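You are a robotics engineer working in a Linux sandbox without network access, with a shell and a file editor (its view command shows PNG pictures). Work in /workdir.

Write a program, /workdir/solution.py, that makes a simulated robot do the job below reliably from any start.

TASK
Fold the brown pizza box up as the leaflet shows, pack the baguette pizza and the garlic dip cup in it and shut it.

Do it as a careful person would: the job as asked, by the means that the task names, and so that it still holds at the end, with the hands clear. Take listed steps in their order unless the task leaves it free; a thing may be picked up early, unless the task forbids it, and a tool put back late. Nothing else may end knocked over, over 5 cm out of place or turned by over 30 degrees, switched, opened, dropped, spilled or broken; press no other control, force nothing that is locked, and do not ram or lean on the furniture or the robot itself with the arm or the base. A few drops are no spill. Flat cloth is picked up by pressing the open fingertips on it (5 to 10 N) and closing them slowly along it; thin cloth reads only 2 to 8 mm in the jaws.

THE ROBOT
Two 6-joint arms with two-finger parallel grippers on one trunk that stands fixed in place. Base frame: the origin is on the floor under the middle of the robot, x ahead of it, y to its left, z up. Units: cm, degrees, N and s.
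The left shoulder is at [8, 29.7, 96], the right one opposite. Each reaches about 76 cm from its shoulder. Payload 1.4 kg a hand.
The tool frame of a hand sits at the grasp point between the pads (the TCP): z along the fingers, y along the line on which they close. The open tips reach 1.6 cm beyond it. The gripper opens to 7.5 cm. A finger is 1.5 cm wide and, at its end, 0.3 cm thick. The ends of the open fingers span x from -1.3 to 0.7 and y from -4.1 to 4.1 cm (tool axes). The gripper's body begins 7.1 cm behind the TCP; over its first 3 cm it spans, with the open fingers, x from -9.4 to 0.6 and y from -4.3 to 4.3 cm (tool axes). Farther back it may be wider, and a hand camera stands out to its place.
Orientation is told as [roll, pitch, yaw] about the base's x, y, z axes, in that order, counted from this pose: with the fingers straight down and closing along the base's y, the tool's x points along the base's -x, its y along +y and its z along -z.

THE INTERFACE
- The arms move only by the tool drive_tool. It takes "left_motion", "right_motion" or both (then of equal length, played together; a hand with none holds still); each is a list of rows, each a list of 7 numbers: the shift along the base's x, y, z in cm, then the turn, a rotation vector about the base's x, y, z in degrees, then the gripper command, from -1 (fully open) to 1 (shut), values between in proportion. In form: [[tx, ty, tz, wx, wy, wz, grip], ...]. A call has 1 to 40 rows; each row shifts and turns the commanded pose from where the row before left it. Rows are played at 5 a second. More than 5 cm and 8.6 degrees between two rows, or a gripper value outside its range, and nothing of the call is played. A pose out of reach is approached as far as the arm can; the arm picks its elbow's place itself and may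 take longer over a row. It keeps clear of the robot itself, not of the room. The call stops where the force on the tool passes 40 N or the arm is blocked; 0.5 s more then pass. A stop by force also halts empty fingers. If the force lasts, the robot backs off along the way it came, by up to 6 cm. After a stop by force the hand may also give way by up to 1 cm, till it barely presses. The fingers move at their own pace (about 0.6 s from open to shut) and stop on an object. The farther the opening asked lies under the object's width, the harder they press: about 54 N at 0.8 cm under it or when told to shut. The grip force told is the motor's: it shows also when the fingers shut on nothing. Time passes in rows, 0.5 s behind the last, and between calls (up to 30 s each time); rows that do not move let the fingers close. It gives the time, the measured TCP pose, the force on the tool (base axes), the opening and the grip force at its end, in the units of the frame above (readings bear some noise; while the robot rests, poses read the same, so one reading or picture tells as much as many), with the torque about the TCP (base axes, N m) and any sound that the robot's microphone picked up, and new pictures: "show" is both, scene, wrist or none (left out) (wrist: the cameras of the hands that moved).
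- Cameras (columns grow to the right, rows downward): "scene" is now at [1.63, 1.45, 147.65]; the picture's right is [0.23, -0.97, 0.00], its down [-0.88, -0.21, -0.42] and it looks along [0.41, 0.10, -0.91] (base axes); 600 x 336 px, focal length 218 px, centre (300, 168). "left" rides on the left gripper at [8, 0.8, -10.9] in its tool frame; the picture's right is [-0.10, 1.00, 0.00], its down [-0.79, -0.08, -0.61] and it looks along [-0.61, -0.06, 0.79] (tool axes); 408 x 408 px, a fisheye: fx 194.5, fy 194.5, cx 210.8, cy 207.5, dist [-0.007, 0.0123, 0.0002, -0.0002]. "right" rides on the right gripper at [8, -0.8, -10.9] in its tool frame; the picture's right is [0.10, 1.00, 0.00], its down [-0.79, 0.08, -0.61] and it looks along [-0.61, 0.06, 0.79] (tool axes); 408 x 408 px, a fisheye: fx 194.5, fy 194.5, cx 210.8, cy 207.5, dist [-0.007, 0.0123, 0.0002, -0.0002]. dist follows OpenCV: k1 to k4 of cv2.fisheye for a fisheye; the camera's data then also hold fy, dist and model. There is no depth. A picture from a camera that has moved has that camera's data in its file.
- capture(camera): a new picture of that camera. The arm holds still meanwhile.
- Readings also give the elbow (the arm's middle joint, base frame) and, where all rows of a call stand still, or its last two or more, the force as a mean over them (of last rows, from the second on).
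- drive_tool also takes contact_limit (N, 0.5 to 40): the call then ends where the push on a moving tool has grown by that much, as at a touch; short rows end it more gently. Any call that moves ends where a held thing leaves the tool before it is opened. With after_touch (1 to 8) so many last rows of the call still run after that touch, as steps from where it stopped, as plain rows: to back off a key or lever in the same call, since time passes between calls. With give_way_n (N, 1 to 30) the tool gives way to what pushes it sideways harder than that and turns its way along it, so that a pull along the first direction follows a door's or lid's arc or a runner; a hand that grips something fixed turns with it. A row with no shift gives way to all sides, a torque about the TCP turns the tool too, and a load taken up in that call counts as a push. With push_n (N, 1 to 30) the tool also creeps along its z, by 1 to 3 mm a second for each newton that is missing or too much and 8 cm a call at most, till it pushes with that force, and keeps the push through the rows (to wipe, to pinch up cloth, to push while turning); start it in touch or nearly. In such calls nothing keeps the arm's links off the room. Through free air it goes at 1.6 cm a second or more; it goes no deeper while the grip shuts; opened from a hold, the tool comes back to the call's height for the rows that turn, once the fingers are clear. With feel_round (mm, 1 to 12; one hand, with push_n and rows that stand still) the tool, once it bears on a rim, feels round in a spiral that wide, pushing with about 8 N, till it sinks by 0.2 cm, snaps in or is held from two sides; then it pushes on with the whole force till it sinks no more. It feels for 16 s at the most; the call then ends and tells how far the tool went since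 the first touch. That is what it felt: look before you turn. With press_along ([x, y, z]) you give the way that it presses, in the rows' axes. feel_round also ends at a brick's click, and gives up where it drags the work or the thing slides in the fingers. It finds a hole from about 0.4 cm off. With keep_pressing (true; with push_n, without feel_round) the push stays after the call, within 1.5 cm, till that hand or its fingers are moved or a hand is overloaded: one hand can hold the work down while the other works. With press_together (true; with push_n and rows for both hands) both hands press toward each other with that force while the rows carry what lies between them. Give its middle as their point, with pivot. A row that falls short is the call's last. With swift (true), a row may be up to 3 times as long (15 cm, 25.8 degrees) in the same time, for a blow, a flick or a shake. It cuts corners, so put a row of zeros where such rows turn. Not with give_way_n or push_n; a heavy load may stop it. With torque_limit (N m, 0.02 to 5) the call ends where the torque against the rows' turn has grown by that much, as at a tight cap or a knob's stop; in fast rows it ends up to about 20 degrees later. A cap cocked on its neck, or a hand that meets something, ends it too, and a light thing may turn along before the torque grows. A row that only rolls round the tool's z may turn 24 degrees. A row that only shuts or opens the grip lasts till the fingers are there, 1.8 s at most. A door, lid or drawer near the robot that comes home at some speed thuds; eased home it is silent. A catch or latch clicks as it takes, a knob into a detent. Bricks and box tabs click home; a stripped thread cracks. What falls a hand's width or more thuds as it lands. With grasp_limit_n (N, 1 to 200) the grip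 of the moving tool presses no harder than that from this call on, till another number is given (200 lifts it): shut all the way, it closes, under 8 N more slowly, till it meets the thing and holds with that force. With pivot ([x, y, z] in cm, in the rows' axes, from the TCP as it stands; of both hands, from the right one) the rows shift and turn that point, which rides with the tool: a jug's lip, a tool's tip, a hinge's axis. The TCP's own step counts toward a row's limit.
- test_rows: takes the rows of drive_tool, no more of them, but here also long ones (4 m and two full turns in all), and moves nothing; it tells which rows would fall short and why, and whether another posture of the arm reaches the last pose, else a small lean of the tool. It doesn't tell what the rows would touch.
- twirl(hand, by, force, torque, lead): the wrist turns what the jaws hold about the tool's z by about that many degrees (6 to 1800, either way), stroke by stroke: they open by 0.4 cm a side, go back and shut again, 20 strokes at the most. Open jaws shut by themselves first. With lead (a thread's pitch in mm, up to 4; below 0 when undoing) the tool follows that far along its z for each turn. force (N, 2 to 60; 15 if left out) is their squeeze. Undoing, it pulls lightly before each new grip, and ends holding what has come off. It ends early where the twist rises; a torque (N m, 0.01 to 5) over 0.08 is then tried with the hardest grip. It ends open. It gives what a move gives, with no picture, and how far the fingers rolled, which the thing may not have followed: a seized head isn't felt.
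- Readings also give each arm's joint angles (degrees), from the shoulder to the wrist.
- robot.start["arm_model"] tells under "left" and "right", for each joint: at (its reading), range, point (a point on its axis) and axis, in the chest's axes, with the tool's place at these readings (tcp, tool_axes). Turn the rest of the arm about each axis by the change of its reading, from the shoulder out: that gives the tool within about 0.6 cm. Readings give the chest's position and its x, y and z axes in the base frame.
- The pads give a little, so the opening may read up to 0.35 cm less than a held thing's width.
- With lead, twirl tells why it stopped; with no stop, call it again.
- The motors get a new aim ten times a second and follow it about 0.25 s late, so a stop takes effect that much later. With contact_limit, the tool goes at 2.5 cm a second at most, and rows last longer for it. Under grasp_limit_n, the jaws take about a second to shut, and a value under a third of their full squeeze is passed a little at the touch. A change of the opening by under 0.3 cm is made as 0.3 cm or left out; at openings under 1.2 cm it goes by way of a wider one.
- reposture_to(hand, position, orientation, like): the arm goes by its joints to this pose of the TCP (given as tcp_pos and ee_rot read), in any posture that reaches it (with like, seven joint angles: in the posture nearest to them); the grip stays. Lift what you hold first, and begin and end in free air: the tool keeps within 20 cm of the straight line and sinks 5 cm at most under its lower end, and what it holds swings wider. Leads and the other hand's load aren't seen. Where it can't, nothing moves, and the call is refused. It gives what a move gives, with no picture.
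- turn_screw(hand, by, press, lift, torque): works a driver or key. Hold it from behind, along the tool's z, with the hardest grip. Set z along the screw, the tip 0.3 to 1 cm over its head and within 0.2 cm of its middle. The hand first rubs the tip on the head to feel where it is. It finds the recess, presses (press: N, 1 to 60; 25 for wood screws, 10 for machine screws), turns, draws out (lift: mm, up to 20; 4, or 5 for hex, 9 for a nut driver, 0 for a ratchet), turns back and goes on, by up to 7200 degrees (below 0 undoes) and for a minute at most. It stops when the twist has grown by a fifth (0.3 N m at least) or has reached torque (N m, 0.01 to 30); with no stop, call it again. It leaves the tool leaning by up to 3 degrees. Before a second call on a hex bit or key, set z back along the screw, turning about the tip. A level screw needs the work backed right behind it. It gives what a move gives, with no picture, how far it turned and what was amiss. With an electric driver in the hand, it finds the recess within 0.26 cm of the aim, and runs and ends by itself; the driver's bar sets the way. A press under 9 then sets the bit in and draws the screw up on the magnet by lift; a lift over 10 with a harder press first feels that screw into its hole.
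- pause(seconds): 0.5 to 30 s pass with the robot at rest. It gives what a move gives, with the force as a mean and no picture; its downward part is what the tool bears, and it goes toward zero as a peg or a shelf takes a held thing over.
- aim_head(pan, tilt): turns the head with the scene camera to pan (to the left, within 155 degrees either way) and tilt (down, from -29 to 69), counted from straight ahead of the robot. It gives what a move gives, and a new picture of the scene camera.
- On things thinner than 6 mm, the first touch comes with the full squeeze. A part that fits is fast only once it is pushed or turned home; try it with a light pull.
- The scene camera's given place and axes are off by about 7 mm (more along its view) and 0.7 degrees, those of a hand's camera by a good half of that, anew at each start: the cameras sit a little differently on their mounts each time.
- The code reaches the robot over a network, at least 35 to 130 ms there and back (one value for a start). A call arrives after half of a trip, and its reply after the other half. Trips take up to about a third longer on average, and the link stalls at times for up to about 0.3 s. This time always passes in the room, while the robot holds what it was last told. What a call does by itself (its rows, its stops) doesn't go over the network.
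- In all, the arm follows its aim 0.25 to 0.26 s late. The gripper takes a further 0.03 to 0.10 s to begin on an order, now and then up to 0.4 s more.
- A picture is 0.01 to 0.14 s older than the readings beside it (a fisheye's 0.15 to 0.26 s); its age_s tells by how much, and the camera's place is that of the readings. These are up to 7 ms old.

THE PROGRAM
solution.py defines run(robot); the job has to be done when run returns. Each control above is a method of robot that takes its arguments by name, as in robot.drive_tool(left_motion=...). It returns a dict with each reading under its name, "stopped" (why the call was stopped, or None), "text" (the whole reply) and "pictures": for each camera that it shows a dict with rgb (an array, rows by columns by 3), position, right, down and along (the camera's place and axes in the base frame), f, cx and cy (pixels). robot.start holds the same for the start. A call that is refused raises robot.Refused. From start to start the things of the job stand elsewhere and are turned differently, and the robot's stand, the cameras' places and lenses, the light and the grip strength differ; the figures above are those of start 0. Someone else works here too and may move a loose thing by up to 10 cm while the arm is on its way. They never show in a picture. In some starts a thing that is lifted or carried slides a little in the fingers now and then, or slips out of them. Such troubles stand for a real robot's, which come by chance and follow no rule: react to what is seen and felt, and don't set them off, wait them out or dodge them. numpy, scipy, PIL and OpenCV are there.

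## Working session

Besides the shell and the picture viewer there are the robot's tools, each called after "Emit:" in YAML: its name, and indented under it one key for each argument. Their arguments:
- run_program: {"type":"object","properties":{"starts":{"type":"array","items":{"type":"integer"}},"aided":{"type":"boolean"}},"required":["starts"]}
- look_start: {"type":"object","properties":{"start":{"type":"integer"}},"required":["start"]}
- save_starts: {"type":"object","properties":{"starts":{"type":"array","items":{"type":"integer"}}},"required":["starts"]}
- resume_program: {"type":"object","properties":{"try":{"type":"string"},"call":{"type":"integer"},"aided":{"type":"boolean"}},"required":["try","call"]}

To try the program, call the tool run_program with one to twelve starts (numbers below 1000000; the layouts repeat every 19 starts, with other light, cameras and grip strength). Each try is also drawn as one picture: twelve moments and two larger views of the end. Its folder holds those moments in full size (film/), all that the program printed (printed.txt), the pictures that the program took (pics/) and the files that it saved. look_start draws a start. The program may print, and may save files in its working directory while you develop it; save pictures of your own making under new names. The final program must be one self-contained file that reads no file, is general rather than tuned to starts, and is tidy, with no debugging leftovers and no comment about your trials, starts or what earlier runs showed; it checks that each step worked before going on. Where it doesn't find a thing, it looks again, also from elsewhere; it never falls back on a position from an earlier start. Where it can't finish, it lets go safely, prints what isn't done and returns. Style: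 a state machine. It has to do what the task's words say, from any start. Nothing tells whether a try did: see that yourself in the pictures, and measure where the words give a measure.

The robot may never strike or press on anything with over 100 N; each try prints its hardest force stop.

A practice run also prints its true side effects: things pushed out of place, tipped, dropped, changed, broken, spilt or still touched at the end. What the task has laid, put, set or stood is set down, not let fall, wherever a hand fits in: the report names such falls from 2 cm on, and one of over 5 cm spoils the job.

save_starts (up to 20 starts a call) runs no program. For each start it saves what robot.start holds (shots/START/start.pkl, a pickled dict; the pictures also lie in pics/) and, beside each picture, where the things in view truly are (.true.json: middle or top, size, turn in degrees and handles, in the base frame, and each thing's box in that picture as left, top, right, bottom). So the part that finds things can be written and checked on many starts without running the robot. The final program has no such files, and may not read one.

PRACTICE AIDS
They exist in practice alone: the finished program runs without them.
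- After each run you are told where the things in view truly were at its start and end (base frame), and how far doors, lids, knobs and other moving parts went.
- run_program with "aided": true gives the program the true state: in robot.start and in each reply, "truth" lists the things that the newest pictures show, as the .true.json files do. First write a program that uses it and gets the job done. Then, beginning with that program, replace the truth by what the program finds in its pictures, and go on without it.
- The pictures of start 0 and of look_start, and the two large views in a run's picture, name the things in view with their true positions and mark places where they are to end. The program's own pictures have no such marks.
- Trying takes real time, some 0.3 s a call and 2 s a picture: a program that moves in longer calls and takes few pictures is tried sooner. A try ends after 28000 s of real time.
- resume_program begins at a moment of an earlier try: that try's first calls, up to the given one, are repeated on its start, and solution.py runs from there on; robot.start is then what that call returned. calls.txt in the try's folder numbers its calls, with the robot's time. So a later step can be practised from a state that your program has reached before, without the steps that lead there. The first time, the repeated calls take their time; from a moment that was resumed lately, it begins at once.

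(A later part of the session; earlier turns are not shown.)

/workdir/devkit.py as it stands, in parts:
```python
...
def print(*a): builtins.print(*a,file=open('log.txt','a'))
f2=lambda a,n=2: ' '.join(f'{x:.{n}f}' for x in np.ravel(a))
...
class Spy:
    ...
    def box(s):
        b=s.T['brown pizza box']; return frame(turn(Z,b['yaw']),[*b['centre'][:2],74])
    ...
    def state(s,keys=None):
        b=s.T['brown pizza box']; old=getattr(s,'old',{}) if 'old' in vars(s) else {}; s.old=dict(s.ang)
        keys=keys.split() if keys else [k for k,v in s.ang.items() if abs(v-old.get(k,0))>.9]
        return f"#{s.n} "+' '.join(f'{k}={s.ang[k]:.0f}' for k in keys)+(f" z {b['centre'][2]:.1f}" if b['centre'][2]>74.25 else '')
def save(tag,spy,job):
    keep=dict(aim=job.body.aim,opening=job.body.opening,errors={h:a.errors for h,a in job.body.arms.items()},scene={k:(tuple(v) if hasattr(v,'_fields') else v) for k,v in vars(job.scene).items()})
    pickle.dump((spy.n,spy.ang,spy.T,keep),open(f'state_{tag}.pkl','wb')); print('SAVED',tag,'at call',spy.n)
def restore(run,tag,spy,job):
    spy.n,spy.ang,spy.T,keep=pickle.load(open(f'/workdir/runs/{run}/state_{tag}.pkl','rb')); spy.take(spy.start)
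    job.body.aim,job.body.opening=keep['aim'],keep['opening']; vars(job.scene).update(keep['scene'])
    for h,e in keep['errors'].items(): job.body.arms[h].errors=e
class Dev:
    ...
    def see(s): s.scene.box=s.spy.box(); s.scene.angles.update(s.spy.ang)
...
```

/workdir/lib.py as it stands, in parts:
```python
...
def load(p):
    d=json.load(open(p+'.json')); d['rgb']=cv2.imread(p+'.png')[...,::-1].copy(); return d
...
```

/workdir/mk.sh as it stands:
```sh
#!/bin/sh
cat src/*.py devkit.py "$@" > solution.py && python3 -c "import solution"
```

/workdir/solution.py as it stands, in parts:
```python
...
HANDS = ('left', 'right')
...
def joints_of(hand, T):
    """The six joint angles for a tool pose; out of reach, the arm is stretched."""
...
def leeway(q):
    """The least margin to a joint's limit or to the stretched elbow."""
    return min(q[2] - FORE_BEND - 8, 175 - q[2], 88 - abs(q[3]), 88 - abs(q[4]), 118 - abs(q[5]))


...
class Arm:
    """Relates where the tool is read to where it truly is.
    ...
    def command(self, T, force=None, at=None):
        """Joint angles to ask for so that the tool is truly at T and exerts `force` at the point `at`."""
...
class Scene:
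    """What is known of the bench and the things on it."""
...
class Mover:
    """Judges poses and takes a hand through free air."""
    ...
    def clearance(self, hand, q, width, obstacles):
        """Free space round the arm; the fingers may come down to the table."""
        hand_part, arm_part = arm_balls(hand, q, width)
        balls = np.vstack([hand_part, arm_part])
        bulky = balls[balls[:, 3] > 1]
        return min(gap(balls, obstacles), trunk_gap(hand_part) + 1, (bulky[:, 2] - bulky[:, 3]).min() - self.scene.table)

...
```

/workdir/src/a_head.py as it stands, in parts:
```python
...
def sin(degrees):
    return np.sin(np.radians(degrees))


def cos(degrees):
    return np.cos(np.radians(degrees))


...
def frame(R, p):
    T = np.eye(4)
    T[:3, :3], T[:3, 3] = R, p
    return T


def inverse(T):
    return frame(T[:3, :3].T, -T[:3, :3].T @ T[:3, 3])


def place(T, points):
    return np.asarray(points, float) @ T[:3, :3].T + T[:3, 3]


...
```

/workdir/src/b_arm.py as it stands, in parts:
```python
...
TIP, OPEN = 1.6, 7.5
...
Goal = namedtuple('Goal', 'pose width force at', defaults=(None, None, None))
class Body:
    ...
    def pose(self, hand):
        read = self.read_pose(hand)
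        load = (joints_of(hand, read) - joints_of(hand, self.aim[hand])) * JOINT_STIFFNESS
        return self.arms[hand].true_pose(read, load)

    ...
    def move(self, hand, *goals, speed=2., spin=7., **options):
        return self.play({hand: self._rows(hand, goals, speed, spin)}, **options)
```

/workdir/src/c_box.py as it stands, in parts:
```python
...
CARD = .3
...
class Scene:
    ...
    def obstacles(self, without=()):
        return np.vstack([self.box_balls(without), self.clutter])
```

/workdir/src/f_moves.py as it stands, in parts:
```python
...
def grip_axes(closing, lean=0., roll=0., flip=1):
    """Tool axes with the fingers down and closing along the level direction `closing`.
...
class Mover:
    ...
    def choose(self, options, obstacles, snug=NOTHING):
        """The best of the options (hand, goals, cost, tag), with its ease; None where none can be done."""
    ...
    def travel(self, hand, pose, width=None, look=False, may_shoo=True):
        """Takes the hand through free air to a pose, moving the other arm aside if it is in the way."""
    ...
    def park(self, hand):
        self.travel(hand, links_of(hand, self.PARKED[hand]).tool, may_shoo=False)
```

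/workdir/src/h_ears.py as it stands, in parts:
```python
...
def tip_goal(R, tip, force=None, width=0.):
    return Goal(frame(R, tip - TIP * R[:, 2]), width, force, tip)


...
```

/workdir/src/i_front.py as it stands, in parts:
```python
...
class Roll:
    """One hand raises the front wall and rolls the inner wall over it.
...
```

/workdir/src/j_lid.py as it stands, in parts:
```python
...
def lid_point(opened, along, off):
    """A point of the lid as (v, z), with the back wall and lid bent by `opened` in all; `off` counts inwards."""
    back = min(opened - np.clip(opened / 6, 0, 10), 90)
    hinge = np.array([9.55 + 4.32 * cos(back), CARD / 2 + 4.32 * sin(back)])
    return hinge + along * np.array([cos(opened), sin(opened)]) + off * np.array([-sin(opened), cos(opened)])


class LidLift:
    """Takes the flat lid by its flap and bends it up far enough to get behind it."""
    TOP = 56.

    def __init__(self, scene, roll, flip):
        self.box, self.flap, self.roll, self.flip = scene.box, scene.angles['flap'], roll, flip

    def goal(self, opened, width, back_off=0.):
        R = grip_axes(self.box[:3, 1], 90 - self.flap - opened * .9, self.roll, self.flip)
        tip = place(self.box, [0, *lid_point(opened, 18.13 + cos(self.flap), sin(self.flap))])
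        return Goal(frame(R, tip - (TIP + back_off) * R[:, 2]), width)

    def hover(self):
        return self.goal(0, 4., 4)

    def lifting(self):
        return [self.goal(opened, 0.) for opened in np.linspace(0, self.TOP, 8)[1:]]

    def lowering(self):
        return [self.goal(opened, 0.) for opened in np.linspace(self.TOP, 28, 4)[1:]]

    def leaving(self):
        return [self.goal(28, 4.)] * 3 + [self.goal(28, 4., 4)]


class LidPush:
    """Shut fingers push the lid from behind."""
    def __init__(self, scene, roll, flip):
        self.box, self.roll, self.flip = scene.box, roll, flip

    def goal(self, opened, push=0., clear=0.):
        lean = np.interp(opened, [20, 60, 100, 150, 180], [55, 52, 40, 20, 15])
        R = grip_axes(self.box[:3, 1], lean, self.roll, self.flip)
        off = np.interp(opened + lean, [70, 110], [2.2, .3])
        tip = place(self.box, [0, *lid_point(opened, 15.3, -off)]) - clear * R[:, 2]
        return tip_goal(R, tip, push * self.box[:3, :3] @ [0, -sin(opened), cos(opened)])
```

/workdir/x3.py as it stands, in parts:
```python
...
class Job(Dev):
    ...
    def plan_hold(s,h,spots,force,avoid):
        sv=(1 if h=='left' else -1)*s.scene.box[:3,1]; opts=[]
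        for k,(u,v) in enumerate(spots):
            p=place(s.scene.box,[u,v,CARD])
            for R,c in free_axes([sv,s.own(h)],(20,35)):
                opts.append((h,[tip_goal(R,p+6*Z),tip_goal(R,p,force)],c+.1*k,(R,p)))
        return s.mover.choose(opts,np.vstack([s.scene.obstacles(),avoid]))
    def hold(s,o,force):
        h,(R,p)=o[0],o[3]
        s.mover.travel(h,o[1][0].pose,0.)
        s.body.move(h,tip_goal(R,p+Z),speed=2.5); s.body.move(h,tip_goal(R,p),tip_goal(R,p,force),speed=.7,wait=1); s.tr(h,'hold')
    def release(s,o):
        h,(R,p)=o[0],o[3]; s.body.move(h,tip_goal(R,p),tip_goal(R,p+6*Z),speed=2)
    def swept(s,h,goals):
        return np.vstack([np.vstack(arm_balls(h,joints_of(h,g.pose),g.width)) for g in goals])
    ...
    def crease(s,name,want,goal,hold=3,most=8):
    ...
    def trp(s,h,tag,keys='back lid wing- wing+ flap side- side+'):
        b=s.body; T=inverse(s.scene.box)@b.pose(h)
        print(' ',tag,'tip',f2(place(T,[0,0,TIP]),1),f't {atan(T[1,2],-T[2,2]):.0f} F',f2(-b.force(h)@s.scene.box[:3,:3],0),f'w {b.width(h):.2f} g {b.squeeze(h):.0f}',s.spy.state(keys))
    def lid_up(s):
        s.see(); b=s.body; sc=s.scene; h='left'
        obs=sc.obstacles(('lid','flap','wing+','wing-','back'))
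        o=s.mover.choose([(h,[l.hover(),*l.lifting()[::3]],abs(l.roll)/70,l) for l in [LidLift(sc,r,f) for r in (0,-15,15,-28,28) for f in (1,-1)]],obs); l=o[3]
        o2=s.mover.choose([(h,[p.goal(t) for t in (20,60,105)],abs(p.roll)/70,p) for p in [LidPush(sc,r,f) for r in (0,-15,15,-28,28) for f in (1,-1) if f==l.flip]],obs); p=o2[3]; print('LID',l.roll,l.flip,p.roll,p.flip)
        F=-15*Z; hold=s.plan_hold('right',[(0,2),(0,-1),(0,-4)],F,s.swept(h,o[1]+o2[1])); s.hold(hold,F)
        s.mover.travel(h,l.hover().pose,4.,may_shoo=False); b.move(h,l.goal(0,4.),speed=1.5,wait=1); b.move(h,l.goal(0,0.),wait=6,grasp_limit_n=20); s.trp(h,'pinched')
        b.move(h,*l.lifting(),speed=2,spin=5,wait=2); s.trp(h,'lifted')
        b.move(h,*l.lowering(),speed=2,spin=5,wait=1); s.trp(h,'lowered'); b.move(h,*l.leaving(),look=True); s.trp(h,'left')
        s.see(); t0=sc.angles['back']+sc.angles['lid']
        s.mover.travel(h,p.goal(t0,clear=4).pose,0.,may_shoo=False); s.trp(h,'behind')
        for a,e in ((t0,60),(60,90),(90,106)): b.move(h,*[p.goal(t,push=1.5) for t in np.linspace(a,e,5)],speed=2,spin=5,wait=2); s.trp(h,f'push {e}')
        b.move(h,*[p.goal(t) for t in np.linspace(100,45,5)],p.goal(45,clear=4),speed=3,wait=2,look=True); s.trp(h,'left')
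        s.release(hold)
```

Emit:
resume_program:
  try: "043_start14"
  call: 211
  aided: true

```text
start 14: the program crashed; ended at 722 s after 38 calls; force stops 0; side effects: pizza box is still touched; pizza box flap is still touched; picture: runs/044_start14/film.png
truly, at the start (base frame, cm): brown pizza box middle [42.3, 7.5, 74.1], turned 5.0 degrees; baguette pizza middle [42.9, -18.7, 75.3], turned 151.0 degrees; brown pizza box inside top [42.3, 7.6, 74.3], turned 5.0 degrees; garlic dip cup middle [59.8, -13.9, 75.4], turned -13.0 degrees; brown pizza box left side middle [31.2, 6.5, 74.1], turned to 0.0 degrees (shut 90.0, open 0.0); brown pizza box left back ear middle [30.2, 18.1, 74.1], turned to 0.0 degrees (shut 90.0, open 0.0); brown pizza box back wall middle [41.3, 19.2, 74.1], turned to -0.0 degrees (shut 90.0, open 0.0); brown pizza box left front ear middle [32.2, -5.4, 74.1], turned to -0.0 degrees (shut 90.0, open 0.0); brown pizza box left lid wing middle [30.1, 29.7, 74.1], turned to 0.0 degrees (shut 90.0, open 0.0); brown pizza box inner wall middle [43.8, -9.1, 74.1], turned to 0.0 degrees (shut 90.0, open 0.0); brown pizza box front wall middle [43.4, -4.2, 74.1], turned to -0.0 degrees (shut 90.0, open 0.0); brown pizza box lid middle [40.4, 30.3, 74.1], turned to 0.0 degrees (shut 90.0, open 0.0); brown pizza box wall top middle [43.6, -6.7, 74.1], turned to 0.0 degrees (shut 90.0, open 0.0); brown pizza box right side middle [53.5, 8.4, 74.1], turned to 0.0 degrees (shut 90.0, open 0.0); brown pizza box right back ear middle [52.5, 20.1, 74.1], turned to 0.0 degrees (shut 90.0, open 0.0); brown pizza box right lid wing middle [50.6, 31.5, 74.1], turned to 0.0 degrees (shut 90.0, open 0.0)
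truly, at the end (base frame, cm): brown pizza box middle [42.9, 6.9, 74.1], turned 1.0 degrees; baguette pizza middle [37.0, -21.8, 75.3], turned 149.0 degrees; brown pizza box inside top [42.9, 7.1, 74.3], turned 1.0 degrees; garlic dip cup middle [59.8, -13.9, 75.4], turned -13.0 degrees; brown pizza box lid flap middle [42.2, 38.6, 75.9], turned to 97.4 degrees (shut 90.0, open 0.0); brown pizza box left side middle [33.8, 6.7, 76.3], turned to 89.6 degrees (shut 90.0, open 0.0); brown pizza box right side middle [52.0, 7.1, 76.3], turned to 89.8 degrees (shut 90.0, open 0.0); brown pizza box inner wall middle [43.1, -2.0, 76.3], turned to 85.3 degrees (shut 90.0, open 0.0); brown pizza box left back ear middle [36.1, 15.9, 76.3], turned to 90.5 degrees (shut 90.0, open 0.0); brown pizza box lid middle [42.4, 29.8, 74.3], turned to -4.6 degrees (shut 90.0, open 0.0); brown pizza box wall top middle [43.1, -2.4, 78.4], turned to 93.8 degrees (shut 90.0, open 0.0); brown pizza box front wall middle [43.1, -2.7, 76.3], turned to 89.3 degrees (shut 90.0, open 0.0); brown pizza box back wall middle [42.6, 18.6, 74.3], turned to 3.7 degrees (shut 90.0, open 0.0); brown pizza box right back ear middle [49.3, 16.5, 76.3], turned to 85.4 degrees (shut 90.0, open 0.0); brown pizza box left front ear middle [36.8, -2.5, 76.3], turned to 89.5 degrees (shut 90.0, open 0.0); brown pizza box left lid wing middle [32.9, 29.9, 75.7], turned to 58.8 degrees (shut 90.0, open 0.0)
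truly, parts that move: brown pizza box left side turns from 90 (shut) to 0 (open) degrees: 0 at the start, 0 to 89.6 on the way, 89.6 at the end; brown pizza box left back ear turns from 90 (shut) to 0 (open) degrees: 0 at the start, 0 to 90.7 on the way, 90.5 at the end; brown pizza box back wall turns from 90 (shut) to 0 (open) degrees: -0 at the start, -0.1 to 42.8 on the way, 3.7 at the end; brown pizza box left front ear turns from 90 (shut) to 0 (open) degrees: -0 at the start, -0 to 89.5 on the way, 89.5 at the end; brown pizza box left lid wing turns from 90 (shut) to 0 (open) degrees: 0 at the start, 0 to 114.9 on the way, 58.8 at the end; brown pizza box inner wall turns from 90 (shut) to 0 (open) degrees: 0 at the start, 0 to 85.3 on the way, 85.3 at the end; brown pizza box front wall turns from 90 (shut) to 0 (open) degrees: -0 at the start, -0 to 89.3 on the way, 89.3 at the end; brown pizza box lid turns from 90 (shut) to 0 (open) degrees: 0 at the start, -4.6 to 13.7 on the way, -4.6 at the end
Traceback (most recent call last):
  File "solution.py", line 913, in run
    j.lid_up(); save('i',j.spy,j)
    ~~~~~~~~^^
  File "solution.py", line 905, in lid_up
    s.mover.travel(h,p.goal(t0,clear=4).pose,0.,may_shoo=False); s.trp(h,'behind')
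    ~~~~~~~~~~~~~~^^^^^^^^^^^^^^^^^^^^^^^^^^^^^^^^^^^^^^^^^^^^^
  File "solution.py", line 478, in travel
    raise Setback('the %s hand does not get to its place' % hand)
<run_path>.Setback: the left hand does not get to its place
```

```bash
cd /workdir && ./L 70
```

```text
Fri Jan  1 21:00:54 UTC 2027
== runs/044_start14
STROKE wing- 26 left -1 0 0 0.7 a 2.7 end 110
  #216 box moved 0.4 -0.3 -2.0
  bend in -0.77 0.09 out 1.69 1.54 t 31 F -7 -16 w 2.85 g 12 #216 side-=90 bear-=90 fear-=90 wing-=62 inner=85 front=89 top=94 side+=90 bear+=85 wing+
STROKE wing- 32 left -1 0 0 0.7 a 2.7 end 110
  #222 box moved 0.5 -0.2 -2.0
  bend in -0.83 0.08 out 1.12 1.22 t 30 F -4 -14 w 2.26 g 6 #222 wing-=79
STROKE wing- 40 left -1 0 0 0.7 a 2.7 end 110
  bend in -1.65 -0.06 out 0.25 0.93 t 28 F -4 -17 w 2.14 g 0 #228 wing-=115
STROKE wing+ 54 left 1 15 0 1 a 4.4 end 142
  bend in -3.82 -0.09 out -1.45 1.21 t 28 F -3 -24 w 2.70 g 0 #234 wing-=59 wing+=146
#236 wing-=59 wing+=75 flap=89 lid=0 back=-0
SAVED h at call 236
LID -15 1 -15 1
  hold tip 0.5 2.3 0.8 F 1 1 -16 w 0.00 g 0 #239 
  pinched tip -0.3 32.1 1.1 t -1 F 1 1 -0 w 0.25 g 18 #242 back=0 lid=-0 wing-=59 wing+=75 flap=90 side-=90 side+=90
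  lifted tip -0.6 22.2 18.6 t 49 F 0 -1 1 w 0.25 g 18 #243 back=43 lid=14 wing-=59 wing+=75 flap=83 side-=90 side+=90
  lowered tip -0.5 29.5 11.1 t 25 F -3 1 -0 w 0.25 g 18 #244 back=24 lid=4 wing-=59 wing+=75 flap=87 side-=90 side+=90
  left tip -1.7 27.8 14.4 t 24 F -0 -0 2 w 3.94 g 0 #245 back=8 lid=-2 wing-=59 wing+=75 flap=87 side-=90 side+=90
```

```bash
cd /workdir
python3 - <<'E'
s=open('src/j_lid.py').read()
s=s.replace('''    TOP = 56.
''','''    TOP, REST = 102., 45.
''').replace("opened * .9","opened * .85").replace("np.linspace(0, self.TOP, 8)","np.linspace(0, self.TOP, 13)").replace("np.linspace(self.TOP, 28, 4)","np.linspace(self.TOP, self.REST, 7)").replace("[self.goal(28, 4.)] * 3 + [self.goal(28, 4., 4)]","[self.goal(self.REST, 4.)] * 3 + [self.goal(self.REST, 4., 4)]")
s=s.replace("def __init__(self, scene, roll, flip):\n        self.box, self.flap, self.roll, self.flip = scene.box, scene.angles['flap'], roll, flip","def __init__(self, scene, along, roll, flip):\n        self.box, self.flap, self.along, self.roll, self.flip = scene.box, scene.angles['flap'], along, roll, flip").replace("place(self.box, [0, *lid_point(opened, 18.13","place(self.box, [self.along, *lid_point(opened, 18.13")
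open('src/j_lid.py','w').write(s)
s=open('x3.py').read()
i=s.index('    def lid_up(s):')
s=s[:i]+'''    def lid_up(s):
        s.see(); b=s.body; sc=s.scene; h='left'
        obs=sc.obstacles(('lid','flap','wing+','wing-','back'))
        o=s.mover.choose([(h,[l.hover(),*l.lifting()[::-3]],abs(l.roll+25)/100,l) for l in [LidLift(sc,0,r,f) for r in (0,-15,15,-28,28,-38,38) for f in (1,-1)]],obs); l=o[3]
        print('LID',l.roll,l.flip,f2(l.hover().pose[:3,2]))
        F=-15*Z; hold=s.plan_hold('right',[(0,2),(3,0),(0,-2),(3,-4)],F,s.swept(h,o[1])); print(f2(place(inverse(sc.box),hold[3][1])),f2(hold[3][0][:,2])); s.hold(hold,F)
        s.mover.travel(h,l.hover().pose,4.,may_shoo=False); b.move(h,l.goal(0,4.),speed=1.5,wait=1); b.move(h,l.goal(0,0.),wait=6,grasp_limit_n=20); s.trp(h,'pinched')
        b.move(h,*l.lifting(),speed=2,spin=5,wait=10); s.trp(h,'lifted')
        b.move(h,*l.lowering(),speed=2,spin=5,wait=1); s.trp(h,'lowered'); b.move(h,*l.leaving(),look=True); s.trp(h,'left')
        s.release(hold); s.see()
    def shut(s):
        s.see(); b=s.body; sc=s.scene; h='left'; t0=sc.angles['back']+sc.angles['lid']
        obs=sc.obstacles(('lid','flap','wing+','wing-','back'))
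        o=s.mover.choose([(h,[p.goal(t) for t in (t0,90,130,180)],abs(p.roll)/70,p) for p in [LidPush(sc,r,f) for r in (0,-15,15,-28,28) for f in (1,-1)]],obs); p=o[3]
        r=Roll(sc.box,0,1)
        s.mover.travel('right',r.goal((-7.5,8),0,3.5).pose,3.5); b.move('right',r.goal((-7.5,2.8),0,3.5),wait=1); b.move('right',r.goal((-8.7,2.8),0,1,opening=0),wait=6,grasp_limit_n=20); s.trp('right','holds')
        s.mover.travel(h,p.goal(t0,clear=4).pose,0.,may_shoo=False); s.trp(h,'behind')
        for a,e in ((t0,90),(90,120)): b.move(h,*[p.goal(t,push=1.5) for t in np.linspace(a,e,6)],speed=2,spin=5,wait=2); s.trp(h,f'push {e}')
        b.move('right',r.goal((-7.5,2.8),0,3.5),wait=3); b.move('right',r.goal((-7.5,7),0,3.5),r.goal((-16,9),30,3.5)); s.trp(h,'alone')
        for a,e in ((120,140),(140,150),(150,160),(160,168),(168,174),(174,180)): b.move(h,*[p.goal(t,push=1.5) for t in np.linspace(a,e,3)],speed=1.5,spin=5,wait=2); s.trp(h,f'push {e}')
        b.move(h,p.goal(180,push=8),wait=10); s.trp(h,'press'); b.move(h,p.goal(180),p.goal(180,clear=8),wait=10,look=True); s.trp(h,'left')
'''
open('x3.py','w').write(s)
E
cat > r.py <<'E'
def run(robot):
    j=Job(robot); restore('044_start14','h',j.spy,j); j.see(); b=j.body
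    j.crease('wing-',84,154,3,3); j.crease('wing+',84,154,3,2)
    j.mover.park('left'); print(j.spy.state('wing- wing+ flap lid back')); save('h',j.spy,j)
    j.lid_up(); save('i',j.spy,j)
    j.shut(); save('j',j.spy,j)
E
./mk.sh x3.py r.py
```

```text
(no output)
```

Emit:
resume_program:
  try: "044_start14"
  call: 236
  aided: true

```text
start 14: the program crashed; ended at 754 s after 25 calls; force stops 0; side effects: none; picture: runs/045_start14/film.png
truly, at the start (base frame, cm): brown pizza box middle [42.3, 7.5, 74.1], turned 5.0 degrees; baguette pizza middle [42.9, -18.7, 75.3], turned 151.0 degrees; brown pizza box inside top [42.3, 7.6, 74.3], turned 5.0 degrees; garlic dip cup middle [59.8, -13.9, 75.4], turned -13.0 degrees; brown pizza box left side middle [31.2, 6.5, 74.1], turned to 0.0 degrees (shut 90.0, open 0.0); brown pizza box left back ear middle [30.2, 18.1, 74.1], turned to 0.0 degrees (shut 90.0, open 0.0); brown pizza box back wall middle [41.3, 19.2, 74.1], turned to -0.0 degrees (shut 90.0, open 0.0); brown pizza box left front ear middle [32.2, -5.4, 74.1], turned to -0.0 degrees (shut 90.0, open 0.0); brown pizza box left lid wing middle [30.1, 29.7, 74.1], turned to 0.0 degrees (shut 90.0, open 0.0); brown pizza box inner wall middle [43.8, -9.1, 74.1], turned to 0.0 degrees (shut 90.0, open 0.0); brown pizza box front wall middle [43.4, -4.2, 74.1], turned to -0.0 degrees (shut 90.0, open 0.0); brown pizza box lid middle [40.4, 30.3, 74.1], turned to 0.0 degrees (shut 90.0, open 0.0); brown pizza box wall top middle [43.6, -6.7, 74.1], turned to 0.0 degrees (shut 90.0, open 0.0); brown pizza box right side middle [53.5, 8.4, 74.1], turned to 0.0 degrees (shut 90.0, open 0.0); brown pizza box right back ear middle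 [52.5, 20.1, 74.1], turned to 0.0 degrees (shut 90.0, open 0.0); brown pizza box right lid wing middle [50.6, 31.5, 74.1], turned to 0.0 degrees (shut 90.0, open 0.0)
truly, at the end (base frame, cm): brown pizza box middle [42.7, 6.8, 74.2], turned 1.0 degrees; baguette pizza middle [37.0, -21.8, 75.3], turned 149.0 degrees; brown pizza box inside top [42.7, 6.9, 74.3], turned 1.0 degrees; garlic dip cup middle [59.8, -13.9, 75.4], turned -13.0 degrees; brown pizza box lid flap middle [42.0, 38.8, 75.9], turned to 88.9 degrees (shut 90.0, open 0.0); brown pizza box left lid wing middle [33.5, 29.8, 75.8], turned to 85.3 degrees (shut 90.0, open 0.0); brown pizza box lid middle [42.2, 29.7, 74.1], turned to 0.0 degrees (shut 90.0, open 0.0); brown pizza box right lid wing middle [51.0, 30.2, 75.8], turned to 84.1 degrees (shut 90.0, open 0.0)
truly, parts that move: brown pizza box left side turns from 90 (shut) to 0 (open) degrees: 0 at the start, 0 to 89.6 on the way, 89.6 at the end; brown pizza box left back ear turns from 90 (shut) to 0 (open) degrees: 0 at the start, 0 to 90.5 on the way, 90.5 at the end; brown pizza box back wall turns from 90 (shut) to 0 (open) degrees: -0 at the start, -0.1 to -0 on the way, -0 at the end; brown pizza box left front ear turns from 90 (shut) to 0 (open) degrees: -0 at the start, -0 to -0 on the way, -0 at the end; brown pizza box left lid wing turns from 90 (shut) to 0 (open) degrees: 0 at the start, 0 to 153.7 on the way, 85.3 at the end; brown pizza box inner wall turns from 90 (shut) to 0 (open) degrees: 0 at the start, 0 to 85.3 on the way, 85.3 at the end; brown pizza box front wall turns from 90 (shut) to 0 (open) degrees: -0 at the start, -0 to -0 on the way, -0 at the end; brown pizza box lid turns from 90 (shut) to 0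 (open) degrees: 0 at the start, 0 to 0 on the way, 0 at the end
Traceback (most recent call last):
  File "solution.py", line 920, in run
    j.lid_up(); save('i',j.spy,j)
    ~~~~~~~~^^
  File "solution.py", line 898, in lid_up
    o=s.mover.choose([(h,[l.hover(),*l.lifting()[::-3]],abs(l.roll+25)/100,l) for l in [LidLift(sc,0,r,f) for r in (0,-15,15,-28,28,-38,38) for f in (1,-1)]],obs); l=o[3]
                                                                                                                                                                      ~^^^
TypeError: 'NoneType' object is not subscriptable
```

```bash
cd /workdir && ./L 70
```

```text
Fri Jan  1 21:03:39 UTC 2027
== runs/045_start14
STROKE wing- 59 left -1 0 0 0.7 a 4.4 end 154
  bend in -3.14 -0.01 out -1.27 1.02 t 29 F -4 -12 w 2.14 g 1 #241 side-=90 bear-=90 fear-=90 wing-=146 inner=85 front=89 top=94 side+=90 bear+=85 win
STROKE wing- 74 left -1 0 0 0.7 a 4.4 end 154
  bend in -3.64 -0.07 out -1.59 1.03 t 28 F -3 -15 w 2.33 g 1 #247 wing-=149
STROKE wing- 79 left -1 0 0 0.7 a 4.4 end 154
  bend in -3.49 -0.06 out -1.68 0.91 t 28 F -3 -15 w 2.05 g 0 #253 wing-=154
STROKE wing+ 75 left 1 15 0 1 a 4.4 end 154
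  bend in -3.87 0.05 out -1.99 1.06 t 28 F -3 -24 w 2.14 g 0 #259 wing-=85 wing+=157
#261 wing-=85 wing+=84 flap=89 lid=0 back=-0
SAVED h at call 261
```

```bash
cd /workdir && cat > t.py <<'E'
from solution import *
import builtins; print=builtins.print
n,ang,T,keep=pickle.load(open('runs/045_start14/state_h.pkl','rb'))
sc=Scene(); vars(sc).update(keep['scene']); sc.angles.update(ang)
class B: pass
b=B(); b.arms={h:Arm(h) for h in HANDS}
for h in HANDS: b.arms[h].errors=keep['errors'][h]
m=Mover(b,sc); obs=sc.obstacles(('lid','flap','wing+','wing-','back')); h='left'
for flip in (1,-1):
  for roll in (0,-20,-38,20,38):
    l=LidLift(sc,0,roll,flip); out=[]
    for g in [l.hover(),*l.lifting()[5::3]]:
        free=b.arms[h].command(g.pose)
        out.append(f'{f2(free[2:],0)} ({leeway(free):.0f},{m.clearance(h,joints_of(h,g.pose),g.width,obs):.0f})')
    print(flip,roll,' | '.join(out))
E
python3 t.py; python3 - <<'E'
import pickle
s=pickle.load(open('/workdir/shots/0/start.pkl','rb'))
print([j['range'] for j in s['arm_model']['left']['joints']] if 'joints' in s['arm_model']['left'] else s['arm_model']['left'])
E
```

```text
1 0 95 44 -0 11 (44,11) | 75 79 40 -25 (9,18) | 14 135 49 -56 (-47,15) | 14 158 47 -85 (-70,6)
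1 -20 125 13 -5 13 (50,10) | 103 48 46 -12 (40,15) | 67 96 61 -45 (-8,16) | 14 156 61 -83 (-68,7)
1 -38 148 -18 -11 14 (27,7) | 128 15 48 4 (40,12) | 98 56 70 -21 (18,13) | 37 139 75 -77 (-51,8)
1 20 56 78 3 9 (10,8) | 36 112 33 -32 (-24,16) | 14 143 37 -61 (-55,12) | 14 160 33 -86 (-72,7)
1 38 14 111 6 7 (-23,4) | 14 133 25 -37 (-45,13) | 14 148 26 -63 (-60,10) | 14 161 21 -86 (-73,7)
-1 0 121 34 0 -165 (-47,11) | 101 73 39 150 (-32,18) | 70 113 44 118 (-25,15) | 14 159 40 94 (-71,7)
-1 -20 147 0 -6 -162 (-44,8) | 127 42 46 164 (-46,16) | 97 88 58 127 (-9,16) | 57 135 56 95 (-47,7)
-1 -38 165 -43 -15 -161 (-43,4) | 150 4 47 -175 (-57,13) | 122 51 70 152 (-34,13) | 85 117 72 100 (-29,7)
-1 20 90 66 4 -169 (-51,11) | 75 100 29 142 (-24,18) | 27 141 30 114 (-53,15) | 14 160 25 94 (-72,6)
-1 38 53 97 7 -172 (-54,7) | 44 125 21 139 (-37,16) | 14 152 18 113 (-64,13) | 14 161 12 94 (-73,7)
{'at': [7.33, 1.74, 0.0, 99.1, 79.22, 90.22, 7.43], 'range': [[-148.0, 173.0], [-88.0, 118.0], [0.0, 0.0], [2.0, 175.0], [-88.0, 88.0], [2.0, 178.0], [-118.0, 118.0]], 'point': [[6.0, 30.0, -4.09], [7.98, 29.74, 0.0], [7.98, 29.74, 0.0], [8.78, 29.64, 26.39], [33.76, 26.43, 27.67], [37.67, 25.93, 20.27], [33.75, 26.44, 16.74]], 'axis': [[0.0, 0.0, -1.0], [0.1276, 0.9918, 0.0], [0.0, 0.0, 0.0], [0.1276, 0.9918, 0.0], [0.1276, 0.9918, 0.0], [0.9918, -0.1276, -0.0012], [0.0007, -0.0039, 1.0]], 'slides': [False, False, False, False, False, False, False], 'tcp': [29.34, 26.49, 3.65], 'tool_axes': [[-1.0, -0.0018, 0.0007], [-0.0018, 1.0, 0.0039], [-0.0007, 0.0039, -1.0]]}
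```

```bash
cd /workdir && cat > src/j_lid.py <<'E'


# ---------------------------------------------------------------- the lid

def lid_point(opened, along, off):
    """A point of the lid as (v, z), with the back wall and lid bent by `opened` in all; `off` counts inwards."""
    back = min(opened - np.clip(opened / 5, 0, 14), 90)
    hinge = np.array([9.55 + 4.32 * cos(back), CARD / 2 + 4.32 * sin(back)])
    return hinge + along * np.array([cos(opened), sin(opened)]) + off * np.array([-sin(opened), cos(opened)])


class LidLift:
    """Takes the flat lid by its flap and bends it up far enough to get behind it."""

    def __init__(self, scene, top, roll, flip):
        self.box, self.flap, self.top, self.roll, self.flip = scene.box, scene.angles['flap'], top, roll, flip
        self.rest = .45 * (top - 25)

    def goal(self, opened, width, back_off=0.):
        R = grip_axes(self.box[:3, 1], 90 - self.flap - opened * .85, self.roll, self.flip)
        tip = place(self.box, [0, *lid_point(opened, 18.13 + cos(self.flap), sin(self.flap))])
        return Goal(frame(R, tip - (TIP + back_off) * R[:, 2]), width)

    def hover(self):
        return self.goal(0, 4., 4)

    def lifting(self):
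        return [self.goal(opened, 0.) for opened in np.linspace(0, self.top, 10)[1:]]

    def lowering(self):
        return [self.goal(opened, 0.) for opened in np.linspace(self.top, self.rest, 7)[1:]]

    def leaving(self):
        return [self.goal(self.rest, 4.)] * 3 + [self.goal(self.rest, 4., 4)]


class LidPush:
    """Shut fingers push the lid from behind."""

    def __init__(self, scene, roll, flip):
        self.box, self.roll, self.flip = scene.box, roll, flip

    def goal(self, opened, push=0., aside=0., lift=0.):
        lean = np.interp(opened, [20, 60, 100, 150, 180], [55, 52, 40, 20, 15])
        v, z = lid_point(opened, 15.3, -np.interp(opened + lean, [70, 110], [2.6, .3]))
        return tip_goal(grip_axes(self.box[:3, 1], lean, self.roll, self.flip), place(self.box, [0, v + aside, max(z, .6) + lift]),
                        push * self.box[:3, :3] @ [0, -sin(opened), cos(opened)])
E
python3 - <<'E'
s=open('x3.py').read()
i=s.index('    def lid_up(s):'); k=s.index('    def shut(s):')
s=s[:i]+'''    def lid_up(s):
        s.see(); b=s.body; sc=s.scene; h='left'
        obs=sc.obstacles(('lid','flap','wing+','wing-','back'))
        o=s.mover.choose([(h,[l.hover(),*l.lifting()[::-3]],abs(l.roll)/100+(80-l.top)/30,l) for l in [LidLift(sc,t,r,f) for t in (80,70,60) for r in (0,-15,15,-28,28,-38,38) for f in (1,-1)]],obs); l=o[3]
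        o2=s.mover.choose([(h,[p.goal(10,aside=4),p.goal(60),p.goal(105)],abs(p.roll)/70+.3*(p.flip!=l.flip),p) for p in [LidPush(sc,r,f) for r in (0,-15,15,-28,28) for f in (1,-1)]],obs); p=o2[3]
        print('LID',l.top,l.roll,l.flip,p.roll,p.flip)
        F=-15*Z; hold=s.plan_hold('right',[(0,2),(3,0),(0,-2),(3,-4)],F,s.swept(h,o[1]+o2[1])); print(f2(place(inverse(sc.box),hold[3][1])),f2(hold[3][0][:,2])); s.hold(hold,F)
        s.mover.travel(h,l.hover().pose,4.,may_shoo=False); b.move(h,l.goal(0,4.),speed=1.5,wait=1); b.move(h,l.goal(0,0.),wait=6,grasp_limit_n=20); s.trp(h,'pinched')
        b.move(h,*l.lifting(),speed=2,spin=5,wait=5); s.trp(h,'lifted')
        b.move(h,*l.lowering(),speed=2,spin=5,wait=1); s.trp(h,'lowered'); b.move(h,*l.leaving(),look=True); s.trp(h,'left')
        s.see(); t0=sc.angles['back']+sc.angles['lid']
        s.mover.travel(h,p.goal(t0,aside=5,lift=2).pose,0.,may_shoo=False); b.move(h,p.goal(t0,aside=4),p.goal(t0)); s.trp(h,'behind')
        for a,e in ((t0,60),(60,90),(90,106)): b.move(h,*[p.goal(t,push=1.5) for t in np.linspace(a,e,5)],speed=2,spin=5,wait=2); s.trp(h,f'push {e}')
        b.move(h,*[p.goal(t) for t in np.linspace(100,40,5)],p.goal(40,aside=5),speed=3,wait=2,look=True); s.trp(h,'left')
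        s.release(hold); s.see()
'''+s[k:].replace("s.mover.travel(h,p.goal(t0,clear=4).pose,0.,may_shoo=False)","s.mover.travel(h,p.goal(t0,aside=5).pose,0.,may_shoo=False)").replace("p.goal(180,clear=8)","p.goal(180,lift=8)")
open('x3.py','w').write(s)
E
cat > r.py <<'E'
def run(robot):
    j=Job(robot); restore('045_start14','h',j.spy,j); j.see(); b=j.body
    j.lid_up(); save('i',j.spy,j)
    j.shut(); save('j',j.spy,j)
E
./mk.sh x3.py r.py
```

```text
(no output)
```

Emit:
resume_program:
  try: "045_start14"
  call: 261
  aided: true

```text
start 14: the program ran to its end; ended at 844 s after 32 calls; force stops 0; side effects: pizza box lid is still touched; picture: runs/046_start14/film.png
truly, at the start (base frame, cm): brown pizza box middle [42.3, 7.5, 74.1], turned 5.0 degrees; baguette pizza middle [42.9, -18.7, 75.3], turned 151.0 degrees; brown pizza box inside top [42.3, 7.6, 74.3], turned 5.0 degrees; garlic dip cup middle [59.8, -13.9, 75.4], turned -13.0 degrees; brown pizza box left side middle [31.2, 6.5, 74.1], turned to 0.0 degrees (shut 90.0, open 0.0); brown pizza box left back ear middle [30.2, 18.1, 74.1], turned to 0.0 degrees (shut 90.0, open 0.0); brown pizza box back wall middle [41.3, 19.2, 74.1], turned to -0.0 degrees (shut 90.0, open 0.0); brown pizza box left front ear middle [32.2, -5.4, 74.1], turned to -0.0 degrees (shut 90.0, open 0.0); brown pizza box left lid wing middle [30.1, 29.7, 74.1], turned to 0.0 degrees (shut 90.0, open 0.0); brown pizza box inner wall middle [43.8, -9.1, 74.1], turned to 0.0 degrees (shut 90.0, open 0.0); brown pizza box front wall middle [43.4, -4.2, 74.1], turned to -0.0 degrees (shut 90.0, open 0.0); brown pizza box lid middle [40.4, 30.3, 74.1], turned to 0.0 degrees (shut 90.0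, open 0.0); brown pizza box wall top middle [43.6, -6.7, 74.1], turned to 0.0 degrees (shut 90.0, open 0.0); brown pizza box right side middle [53.5, 8.4, 74.1], turned to 0.0 degrees (shut 90.0, open 0.0); brown pizza box right back ear middle [52.5, 20.1, 74.1], turned to 0.0 degrees (shut 90.0, open 0.0); brown pizza box right lid wing middle [50.6, 31.5, 74.1], turned to 0.0 degrees (shut 90.0, open 0.0)
truly, at the end (base frame, cm): brown pizza box middle [44.1, -13.6, 74.7], turned -8.0 degrees; baguette pizza middle [36.3, -25.1, 75.3], turned 172.0 degrees; brown pizza box inside top [44.1, -13.5, 74.9], turned -8.0 degrees; garlic dip cup middle [59.8, -13.9, 75.4], turned -13.0 degrees; brown pizza box lid middle [45.7, -1.8, 88.4], turned to 14.5 degrees (shut 90.0, open 0.0); brown pizza box left lid wing middle [36.9, -2.2, 88.8], turned to 85.2 degrees (shut 90.0, open 0.0); brown pizza box back wall middle [45.5, -3.4, 77.4], turned to 65.9 degrees (shut 90.0, open 0.0); brown pizza box left side middle [35.1, -12.6, 76.9], turned to 89.6 degrees (shut 90.0, open 0.0); brown pizza box left back ear middle [38.8, -3.8, 77.5], turned to 90.1 degrees (shut 90.0, open 0.0); brown pizza box lid flap middle [45.6, -2.5, 97.6], turned to 87.7 degrees (shut 90.0, open 0.0); brown pizza box right back ear middle [51.9, -5.5, 77.5], turned to 87.8 degrees (shut 90.0, open 0.0); brown pizza box right side middle [53.1, -15.0, 76.9], turned to 89.8 degrees (shut 90.0, open 0.0); brown pizza box wall top middle [42.8, -23.1, 78.5], turned to 92.1 degrees (shut 90.0, open 0.0); brown pizza box inner wall middle [42.9, -22.5, 76.4], turned to 87.0 degrees (shut 90.0, open 0.0); brown pizza box front wall middle [42.8, -23.3, 76.3], turned to 89.3 degrees (shut 90.0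, open 0.0); brown pizza box right lid wing middle [54.2, -4.5, 88.8], turned to 84.0 degrees (shut 90.0, open 0.0)
truly, parts that move: brown pizza box left side turns from 90 (shut) to 0 (open) degrees: 0 at the start, 0 to 89.6 on the way, 89.6 at the end; brown pizza box left back ear turns from 90 (shut) to 0 (open) degrees: 0 at the start, 0 to 90.5 on the way, 90.1 at the end; brown pizza box back wall turns from 90 (shut) to 0 (open) degrees: -0 at the start, -0.1 to 90.6 on the way, 65.9 at the end; brown pizza box left front ear turns from 90 (shut) to 0 (open) degrees: -0 at the start, -0 to -0 on the way, -0 at the end; brown pizza box left lid wing turns from 90 (shut) to 0 (open) degrees: 0 at the start, 0 to 153.7 on the way, 85.2 at the end; brown pizza box inner wall turns from 90 (shut) to 0 (open) degrees: 0 at the start, 0 to 87 on the way, 87 at the end; brown pizza box front wall turns from 90 (shut) to 0 (open) degrees: -0 at the start, -0 to 89.3 on the way, 89.3 at the end; brown pizza box lid turns from 90 (shut) to 0 (open) degrees: 0 at the start, -0.6 to 29.3 on the way, 14.5 at the end
```

```bash
cd /workdir && ./L 70
```

```text
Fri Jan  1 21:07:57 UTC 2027
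== runs/046_start14
LID 70 -28 1 -15 1
3.00 -4.00 0.30 -0.01 0.57 -0.82
  hold tip 3.8 -3.8 1.0 F 2 -1 -15 w 0.00 g 0 #264 side-=90 bear-=90 fear-=90 wing-=85 inner=85 front=89 top=94 side+=90 bear+=85 wing+=84 fear+=90 fl
  pinched tip -0.3 32.1 1.3 t -1 F 1 -1 0 w 0.25 g 19 #267 back=0 lid=-0 wing-=85 wing+=84 flap=89 side-=90 side+=90
  lifted tip -0.4 17.8 21.0 t 59 F 1 -2 1 w 0.25 g 19 #268 back=56 lid=13 wing-=85 wing+=84 flap=80 side-=90 side+=90
  lowered tip -0.4 30.7 8.6 t 17 F 0 1 -1 w 0.25 g 19 #269 back=20 lid=-0 wing-=85 wing+=84 flap=88 side-=90 side+=90
  left tip -2.0 29.8 11.8 t 16 F -1 -0 0 w 3.94 g 0 #270 back=19 lid=-1 wing-=85 wing+=84 flap=88 side-=90 side+=90
  behind tip -0.2 29.2 3.6 t -55 F -2 -2 1 w 0.00 g 42 #272 back=19 lid=-1 wing-=85 wing+=84 flap=88 side-=90 side+=90
  push 60 tip -0.2 20.2 16.8 t -53 F -2 -3 1 w 0.00 g 42 #273 back=52 lid=8 wing-=85 wing+=84 flap=88 side-=90 side+=90
  push 90 tip -0.2 10.9 19.7 t -44 F -0 -2 0 w 0.00 g 42 #274 back=80 lid=10 wing-=85 wing+=84 flap=88 side-=90 side+=90
  push 106 tip -0.4 5.8 19.3 t -38 F 1 -2 -0 w 0.00 g 43 #275 back=91 lid=15 wing-=85 wing+=84 flap=88 side-=90 side+=90
  left tip -0.1 30.7 11.4 t -54 F 1 1 0 w 0.00 g 42 #276 back=33 lid=1 wing-=85 wing+=84 flap=88 side-=90 side+=90
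SAVED i at call 277
  holds tip 0.5 -9.0 3.1 t 0 F -1 1 -0 w 0.93 g 18 #280 back=33 lid=1 wing-=85 wing+=84 flap=88 side-=90 side+=90
  behind tip -0.3 31.7 9.4 t -54 F 1 1 -0 w 0.00 g 42 #281 back=33 lid=1 wing-=85 wing+=84 flap=88 side-=90 side+=90
  push 90 tip -0.3 10.8 19.6 t -44 F -1 -1 -0 w 0.00 g 42 #282 back=82 lid=7 wing-=85 wing+=84 flap=88 side-=90 side+=90
  push 120 tip -0.5 2.3 17.6 t -32 F 1 -1 -0 w 0.00 g 42 #283 back=91 lid=29 wing-=85 wing+=84 flap=88 side-=90 side+=90
  #284 box moved 0.1 -1.3 1.0
  #285 box moved 0.1 -4.9 1.0
  alone tip -0.5 2.3 17.6 t -32 F 1 -2 -0 w 0.00 g 42 #285 back=81 lid=18 wing-=85 wing+=84 flap=88 side-=90 side+=90
  #286 box moved 0.7 -7.9 2.0
  push 140 tip -0.7 -1.7 14.0 t -24 F 2 -1 -1 w 0.00 g 42 #286 back=70 lid=15 wing-=85 wing+=84 flap=88 side-=90 side+=90
  #287 box moved -0.1 -1.2 -2.0
  push 150 tip 0.1 -4.0 13.8 t -23 F 0 -1 -6 w 0.00 g 42 #287 back=70 lid=20 wing-=85 wing+=84 flap=88 side-=90 side+=90
  push 160 tip -0.6 -4.2 9.6 t -18 F 1 -1 -1 w 0.00 g 42 #288 back=75 lid=18 wing-=85 wing+=84 flap=88 side-=90 side+=90
  push 168 tip -0.6 -4.7 7.6 t -16 F 0 -2 -1 w 0.00 g 42 #289 back=78 lid=18 wing-=85 wing+=84 flap=88 side-=90 side+=90
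  push 174 tip -0.6 -4.9 6.0 t -15 F 1 -1 -0 w 0.00 g 42 #290 back=80 lid=18 wing-=85 wing+=84 flap=88 side-=90 side+=90
  push 180 tip -0.6 -4.9 4.3 t -13 F -0 -2 -1 w 0.00 g 42 #291 back=81 lid=18 wing-=85 wing+=84 flap=88 side-=90 side+=90
  press tip -2.4 -3.0 1.9 t -9 F 1 1 -0 w 0.00 g 42 #292 back=80 lid=18 wing-=85 wing+=84 flap=88 side-=90 side+=90
  #293 box moved 0.4 -4.6 -10.0
  left tip -0.3 -5.1 12.1 t -14 F 0 -0 0 w 0.00 g 42 #293 back=66 lid=14 wing-=85 wing+=84 flap=88 side-=90 side+=90 z 74.7
SAVED j at call 293
```

```bash
cd /workdir
python3 - <<'E'
s=open('src/j_lid.py').read()
s=s.replace("[55, 52, 40, 20, 15]","[55, 52, 42, 30, 28]").replace("lid_point(opened, 15.3, -np.interp","lid_point(opened, np.interp(opened, [60, 180], [15.3, 14.]), -np.interp")
open('src/j_lid.py','w').write(s)
s=open('x3.py').read()
k=s.index('    def shut(s):')
s=s[:k]+'''    def shut(s):
        s.see(); b=s.body; sc=s.scene; h='left'; t0=sc.angles['back']+sc.angles['lid']
        obs=sc.obstacles(('lid','flap','wing+','wing-','back'))
        o=s.mover.choose([(h,[p.goal(t) for t in (t0,90,130,180)],abs(p.roll)/70,p) for p in [LidPush(sc,r,f) for r in (0,-15,15,-28,28) for f in (1,-1)]],obs); p=o[3]
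        pt=place(sc.box,[0,-9.25,4.65]); F=-12*Z+1*sc.box[:3,1]
        hold=s.mover.choose([('right',[tip_goal(R,pt+4*Z),tip_goal(R,pt,F)],abs(r)/70,(R,pt)) for r in (0,-15,15,-28,28) for f in (1,-1) for R in [grip_axes(sc.box[:3,1],-32,r,f)]],s.swept(h,o[1]))
        s.hold(hold,F)
        s.mover.travel(h,p.goal(t0,aside=5).pose,0.,may_shoo=False); s.trp(h,'behind')
        for a,e in ((t0,120),(120,140),(140,150),(150,160),(160,168),(168,174),(174,180)): b.move(h,*[p.goal(t,push=1.5) for t in np.linspace(a,e,2+int((e-a)/10))],speed=1.5,spin=5,wait=2); s.trp(h,f'push {e}')
        b.move(h,p.goal(180,push=8),wait=10); s.trp(h,'press'); s.trp('right','holder'); s.release(hold); b.move(h,p.goal(180),p.goal(180,lift=8),wait=10,look=True); s.trp(h,'left')
'''
open('x3.py','w').write(s)
E
cat > r.py <<'E'
def run(robot):
    j=Job(robot); restore('046_start14','i',j.spy,j); j.see(); b=j.body
    j.shut(); save('j',j.spy,j)
E
./mk.sh x3.py r.py
```

```text
(no output)
```

Emit:
resume_program:
  try: "046_start14"
  call: 277
  aided: true

```text
start 14: the program ran to its end; ended at 841 s after 14 calls; force stops 0; side effects: pizza box lid is still touched; picture: runs/047_start14/film.png
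truly, at the start (base frame, cm): brown pizza box middle [42.3, 7.5, 74.1], turned 5.0 degrees; baguette pizza middle [42.9, -18.7, 75.3], turned 151.0 degrees; brown pizza box inside top [42.3, 7.6, 74.3], turned 5.0 degrees; garlic dip cup middle [59.8, -13.9, 75.4], turned -13.0 degrees; brown pizza box left side middle [31.2, 6.5, 74.1], turned to 0.0 degrees (shut 90.0, open 0.0); brown pizza box left back ear middle [30.2, 18.1, 74.1], turned to 0.0 degrees (shut 90.0, open 0.0); brown pizza box back wall middle [41.3, 19.2, 74.1], turned to -0.0 degrees (shut 90.0, open 0.0); brown pizza box left front ear middle [32.2, -5.4, 74.1], turned to -0.0 degrees (shut 90.0, open 0.0); brown pizza box left lid wing middle [30.1, 29.7, 74.1], turned to 0.0 degrees (shut 90.0, open 0.0); brown pizza box inner wall middle [43.8, -9.1, 74.1], turned to 0.0 degrees (shut 90.0, open 0.0); brown pizza box front wall middle [43.4, -4.2, 74.1], turned to -0.0 degrees (shut 90.0, open 0.0); brown pizza box lid middle [40.4, 30.3, 74.1], turned to 0.0 degrees (shut 90.0, open 0.0); brown pizza box wall top middle [43.6, -6.7, 74.1], turned to 0.0 degrees (shut 90.0, open 0.0); brown pizza box right side middle [53.5, 8.4, 74.1], turned to 0.0 degrees (shut 90.0, open 0.0); brown pizza box right back ear middle [52.5, 20.1, 74.1], turned to 0.0 degrees (shut 90.0, open 0.0); brown pizza box right lid wing middle [50.6, 31.5, 74.1], turned to 0.0 degrees (shut 90.0, open 0.0)
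truly, at the end (base frame, cm): brown pizza box middle [43.6, 5.3, 74.1], turned 0.0 degrees; baguette pizza middle [37.0, -21.8, 75.3], turned 149.0 degrees; garlic dip cup middle [59.8, -13.9, 75.4], turned -13.0 degrees; brown pizza box lid flap middle [43.6, -1.3, 85.8], turned to 88.8 degrees (shut 90.0, open 0.0); brown pizza box lid middle [43.6, 7.5, 82.8], turned to 67.9 degrees (shut 90.0, open 0.0); brown pizza box wall top middle [43.6, -4.0, 78.4], turned to 93.8 degrees (shut 90.0, open 0.0); brown pizza box inner wall middle [43.6, -3.6, 76.3], turned to 85.3 degrees (shut 90.0, open 0.0); brown pizza box front wall middle [43.6, -4.3, 76.3], turned to 89.3 degrees (shut 90.0, open 0.0); brown pizza box left lid wing middle [34.9, 6.4, 81.5], turned to 87.1 degrees (shut 90.0, open 0.0); brown pizza box left side middle [34.5, 5.3, 76.3], turned to 89.6 degrees (shut 90.0, open 0.0); brown pizza box right side middle [52.6, 5.3, 76.3], turned to 89.6 degrees (shut 90.0, open 0.0); brown pizza box back wall middle [43.6, 15.1, 76.3], turned to 82.9 degrees (shut 90.0, open 0.0); brown pizza box left back ear middle [37.0, 14.5, 76.3], turned to 89.0 degrees (shut 90.0, open 0.0); leaflet middle [81.3, 17.7, 87.3], turned -70.0 degrees
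truly, parts that move: brown pizza box left side turns from 90 (shut) to 0 (open) degrees: 0 at the start, 0 to 89.6 on the way, 89.6 at the end; brown pizza box left back ear turns from 90 (shut) to 0 (open) degrees: 0 at the start, 0 to 90.6 on the way, 89 at the end; brown pizza box back wall turns from 90 (shut) to 0 (open) degrees: -0 at the start, -0 to 90.6 on the way, 82.9 at the end; brown pizza box left front ear turns from 90 (shut) to 0 (open) degrees: -0 at the start, -0 to -0 on the way, -0 at the end; brown pizza box left lid wing turns from 90 (shut) to 0 (open) degrees: 0 at the start, 0 to 87.3 on the way, 87.1 at the end; brown pizza box inner wall turns from 90 (shut) to 0 (open) degrees: 0 at the start, 0 to 85.3 on the way, 85.3 at the end; brown pizza box front wall turns from 90 (shut) to 0 (open) degrees: -0 at the start, -0 to 89.3 on the way, 89.3 at the end; brown pizza box lid turns from 90 (shut) to 0 (open) degrees: 0 at the start, -0.6 to 78.2 on the way, 67.9 at the end
```

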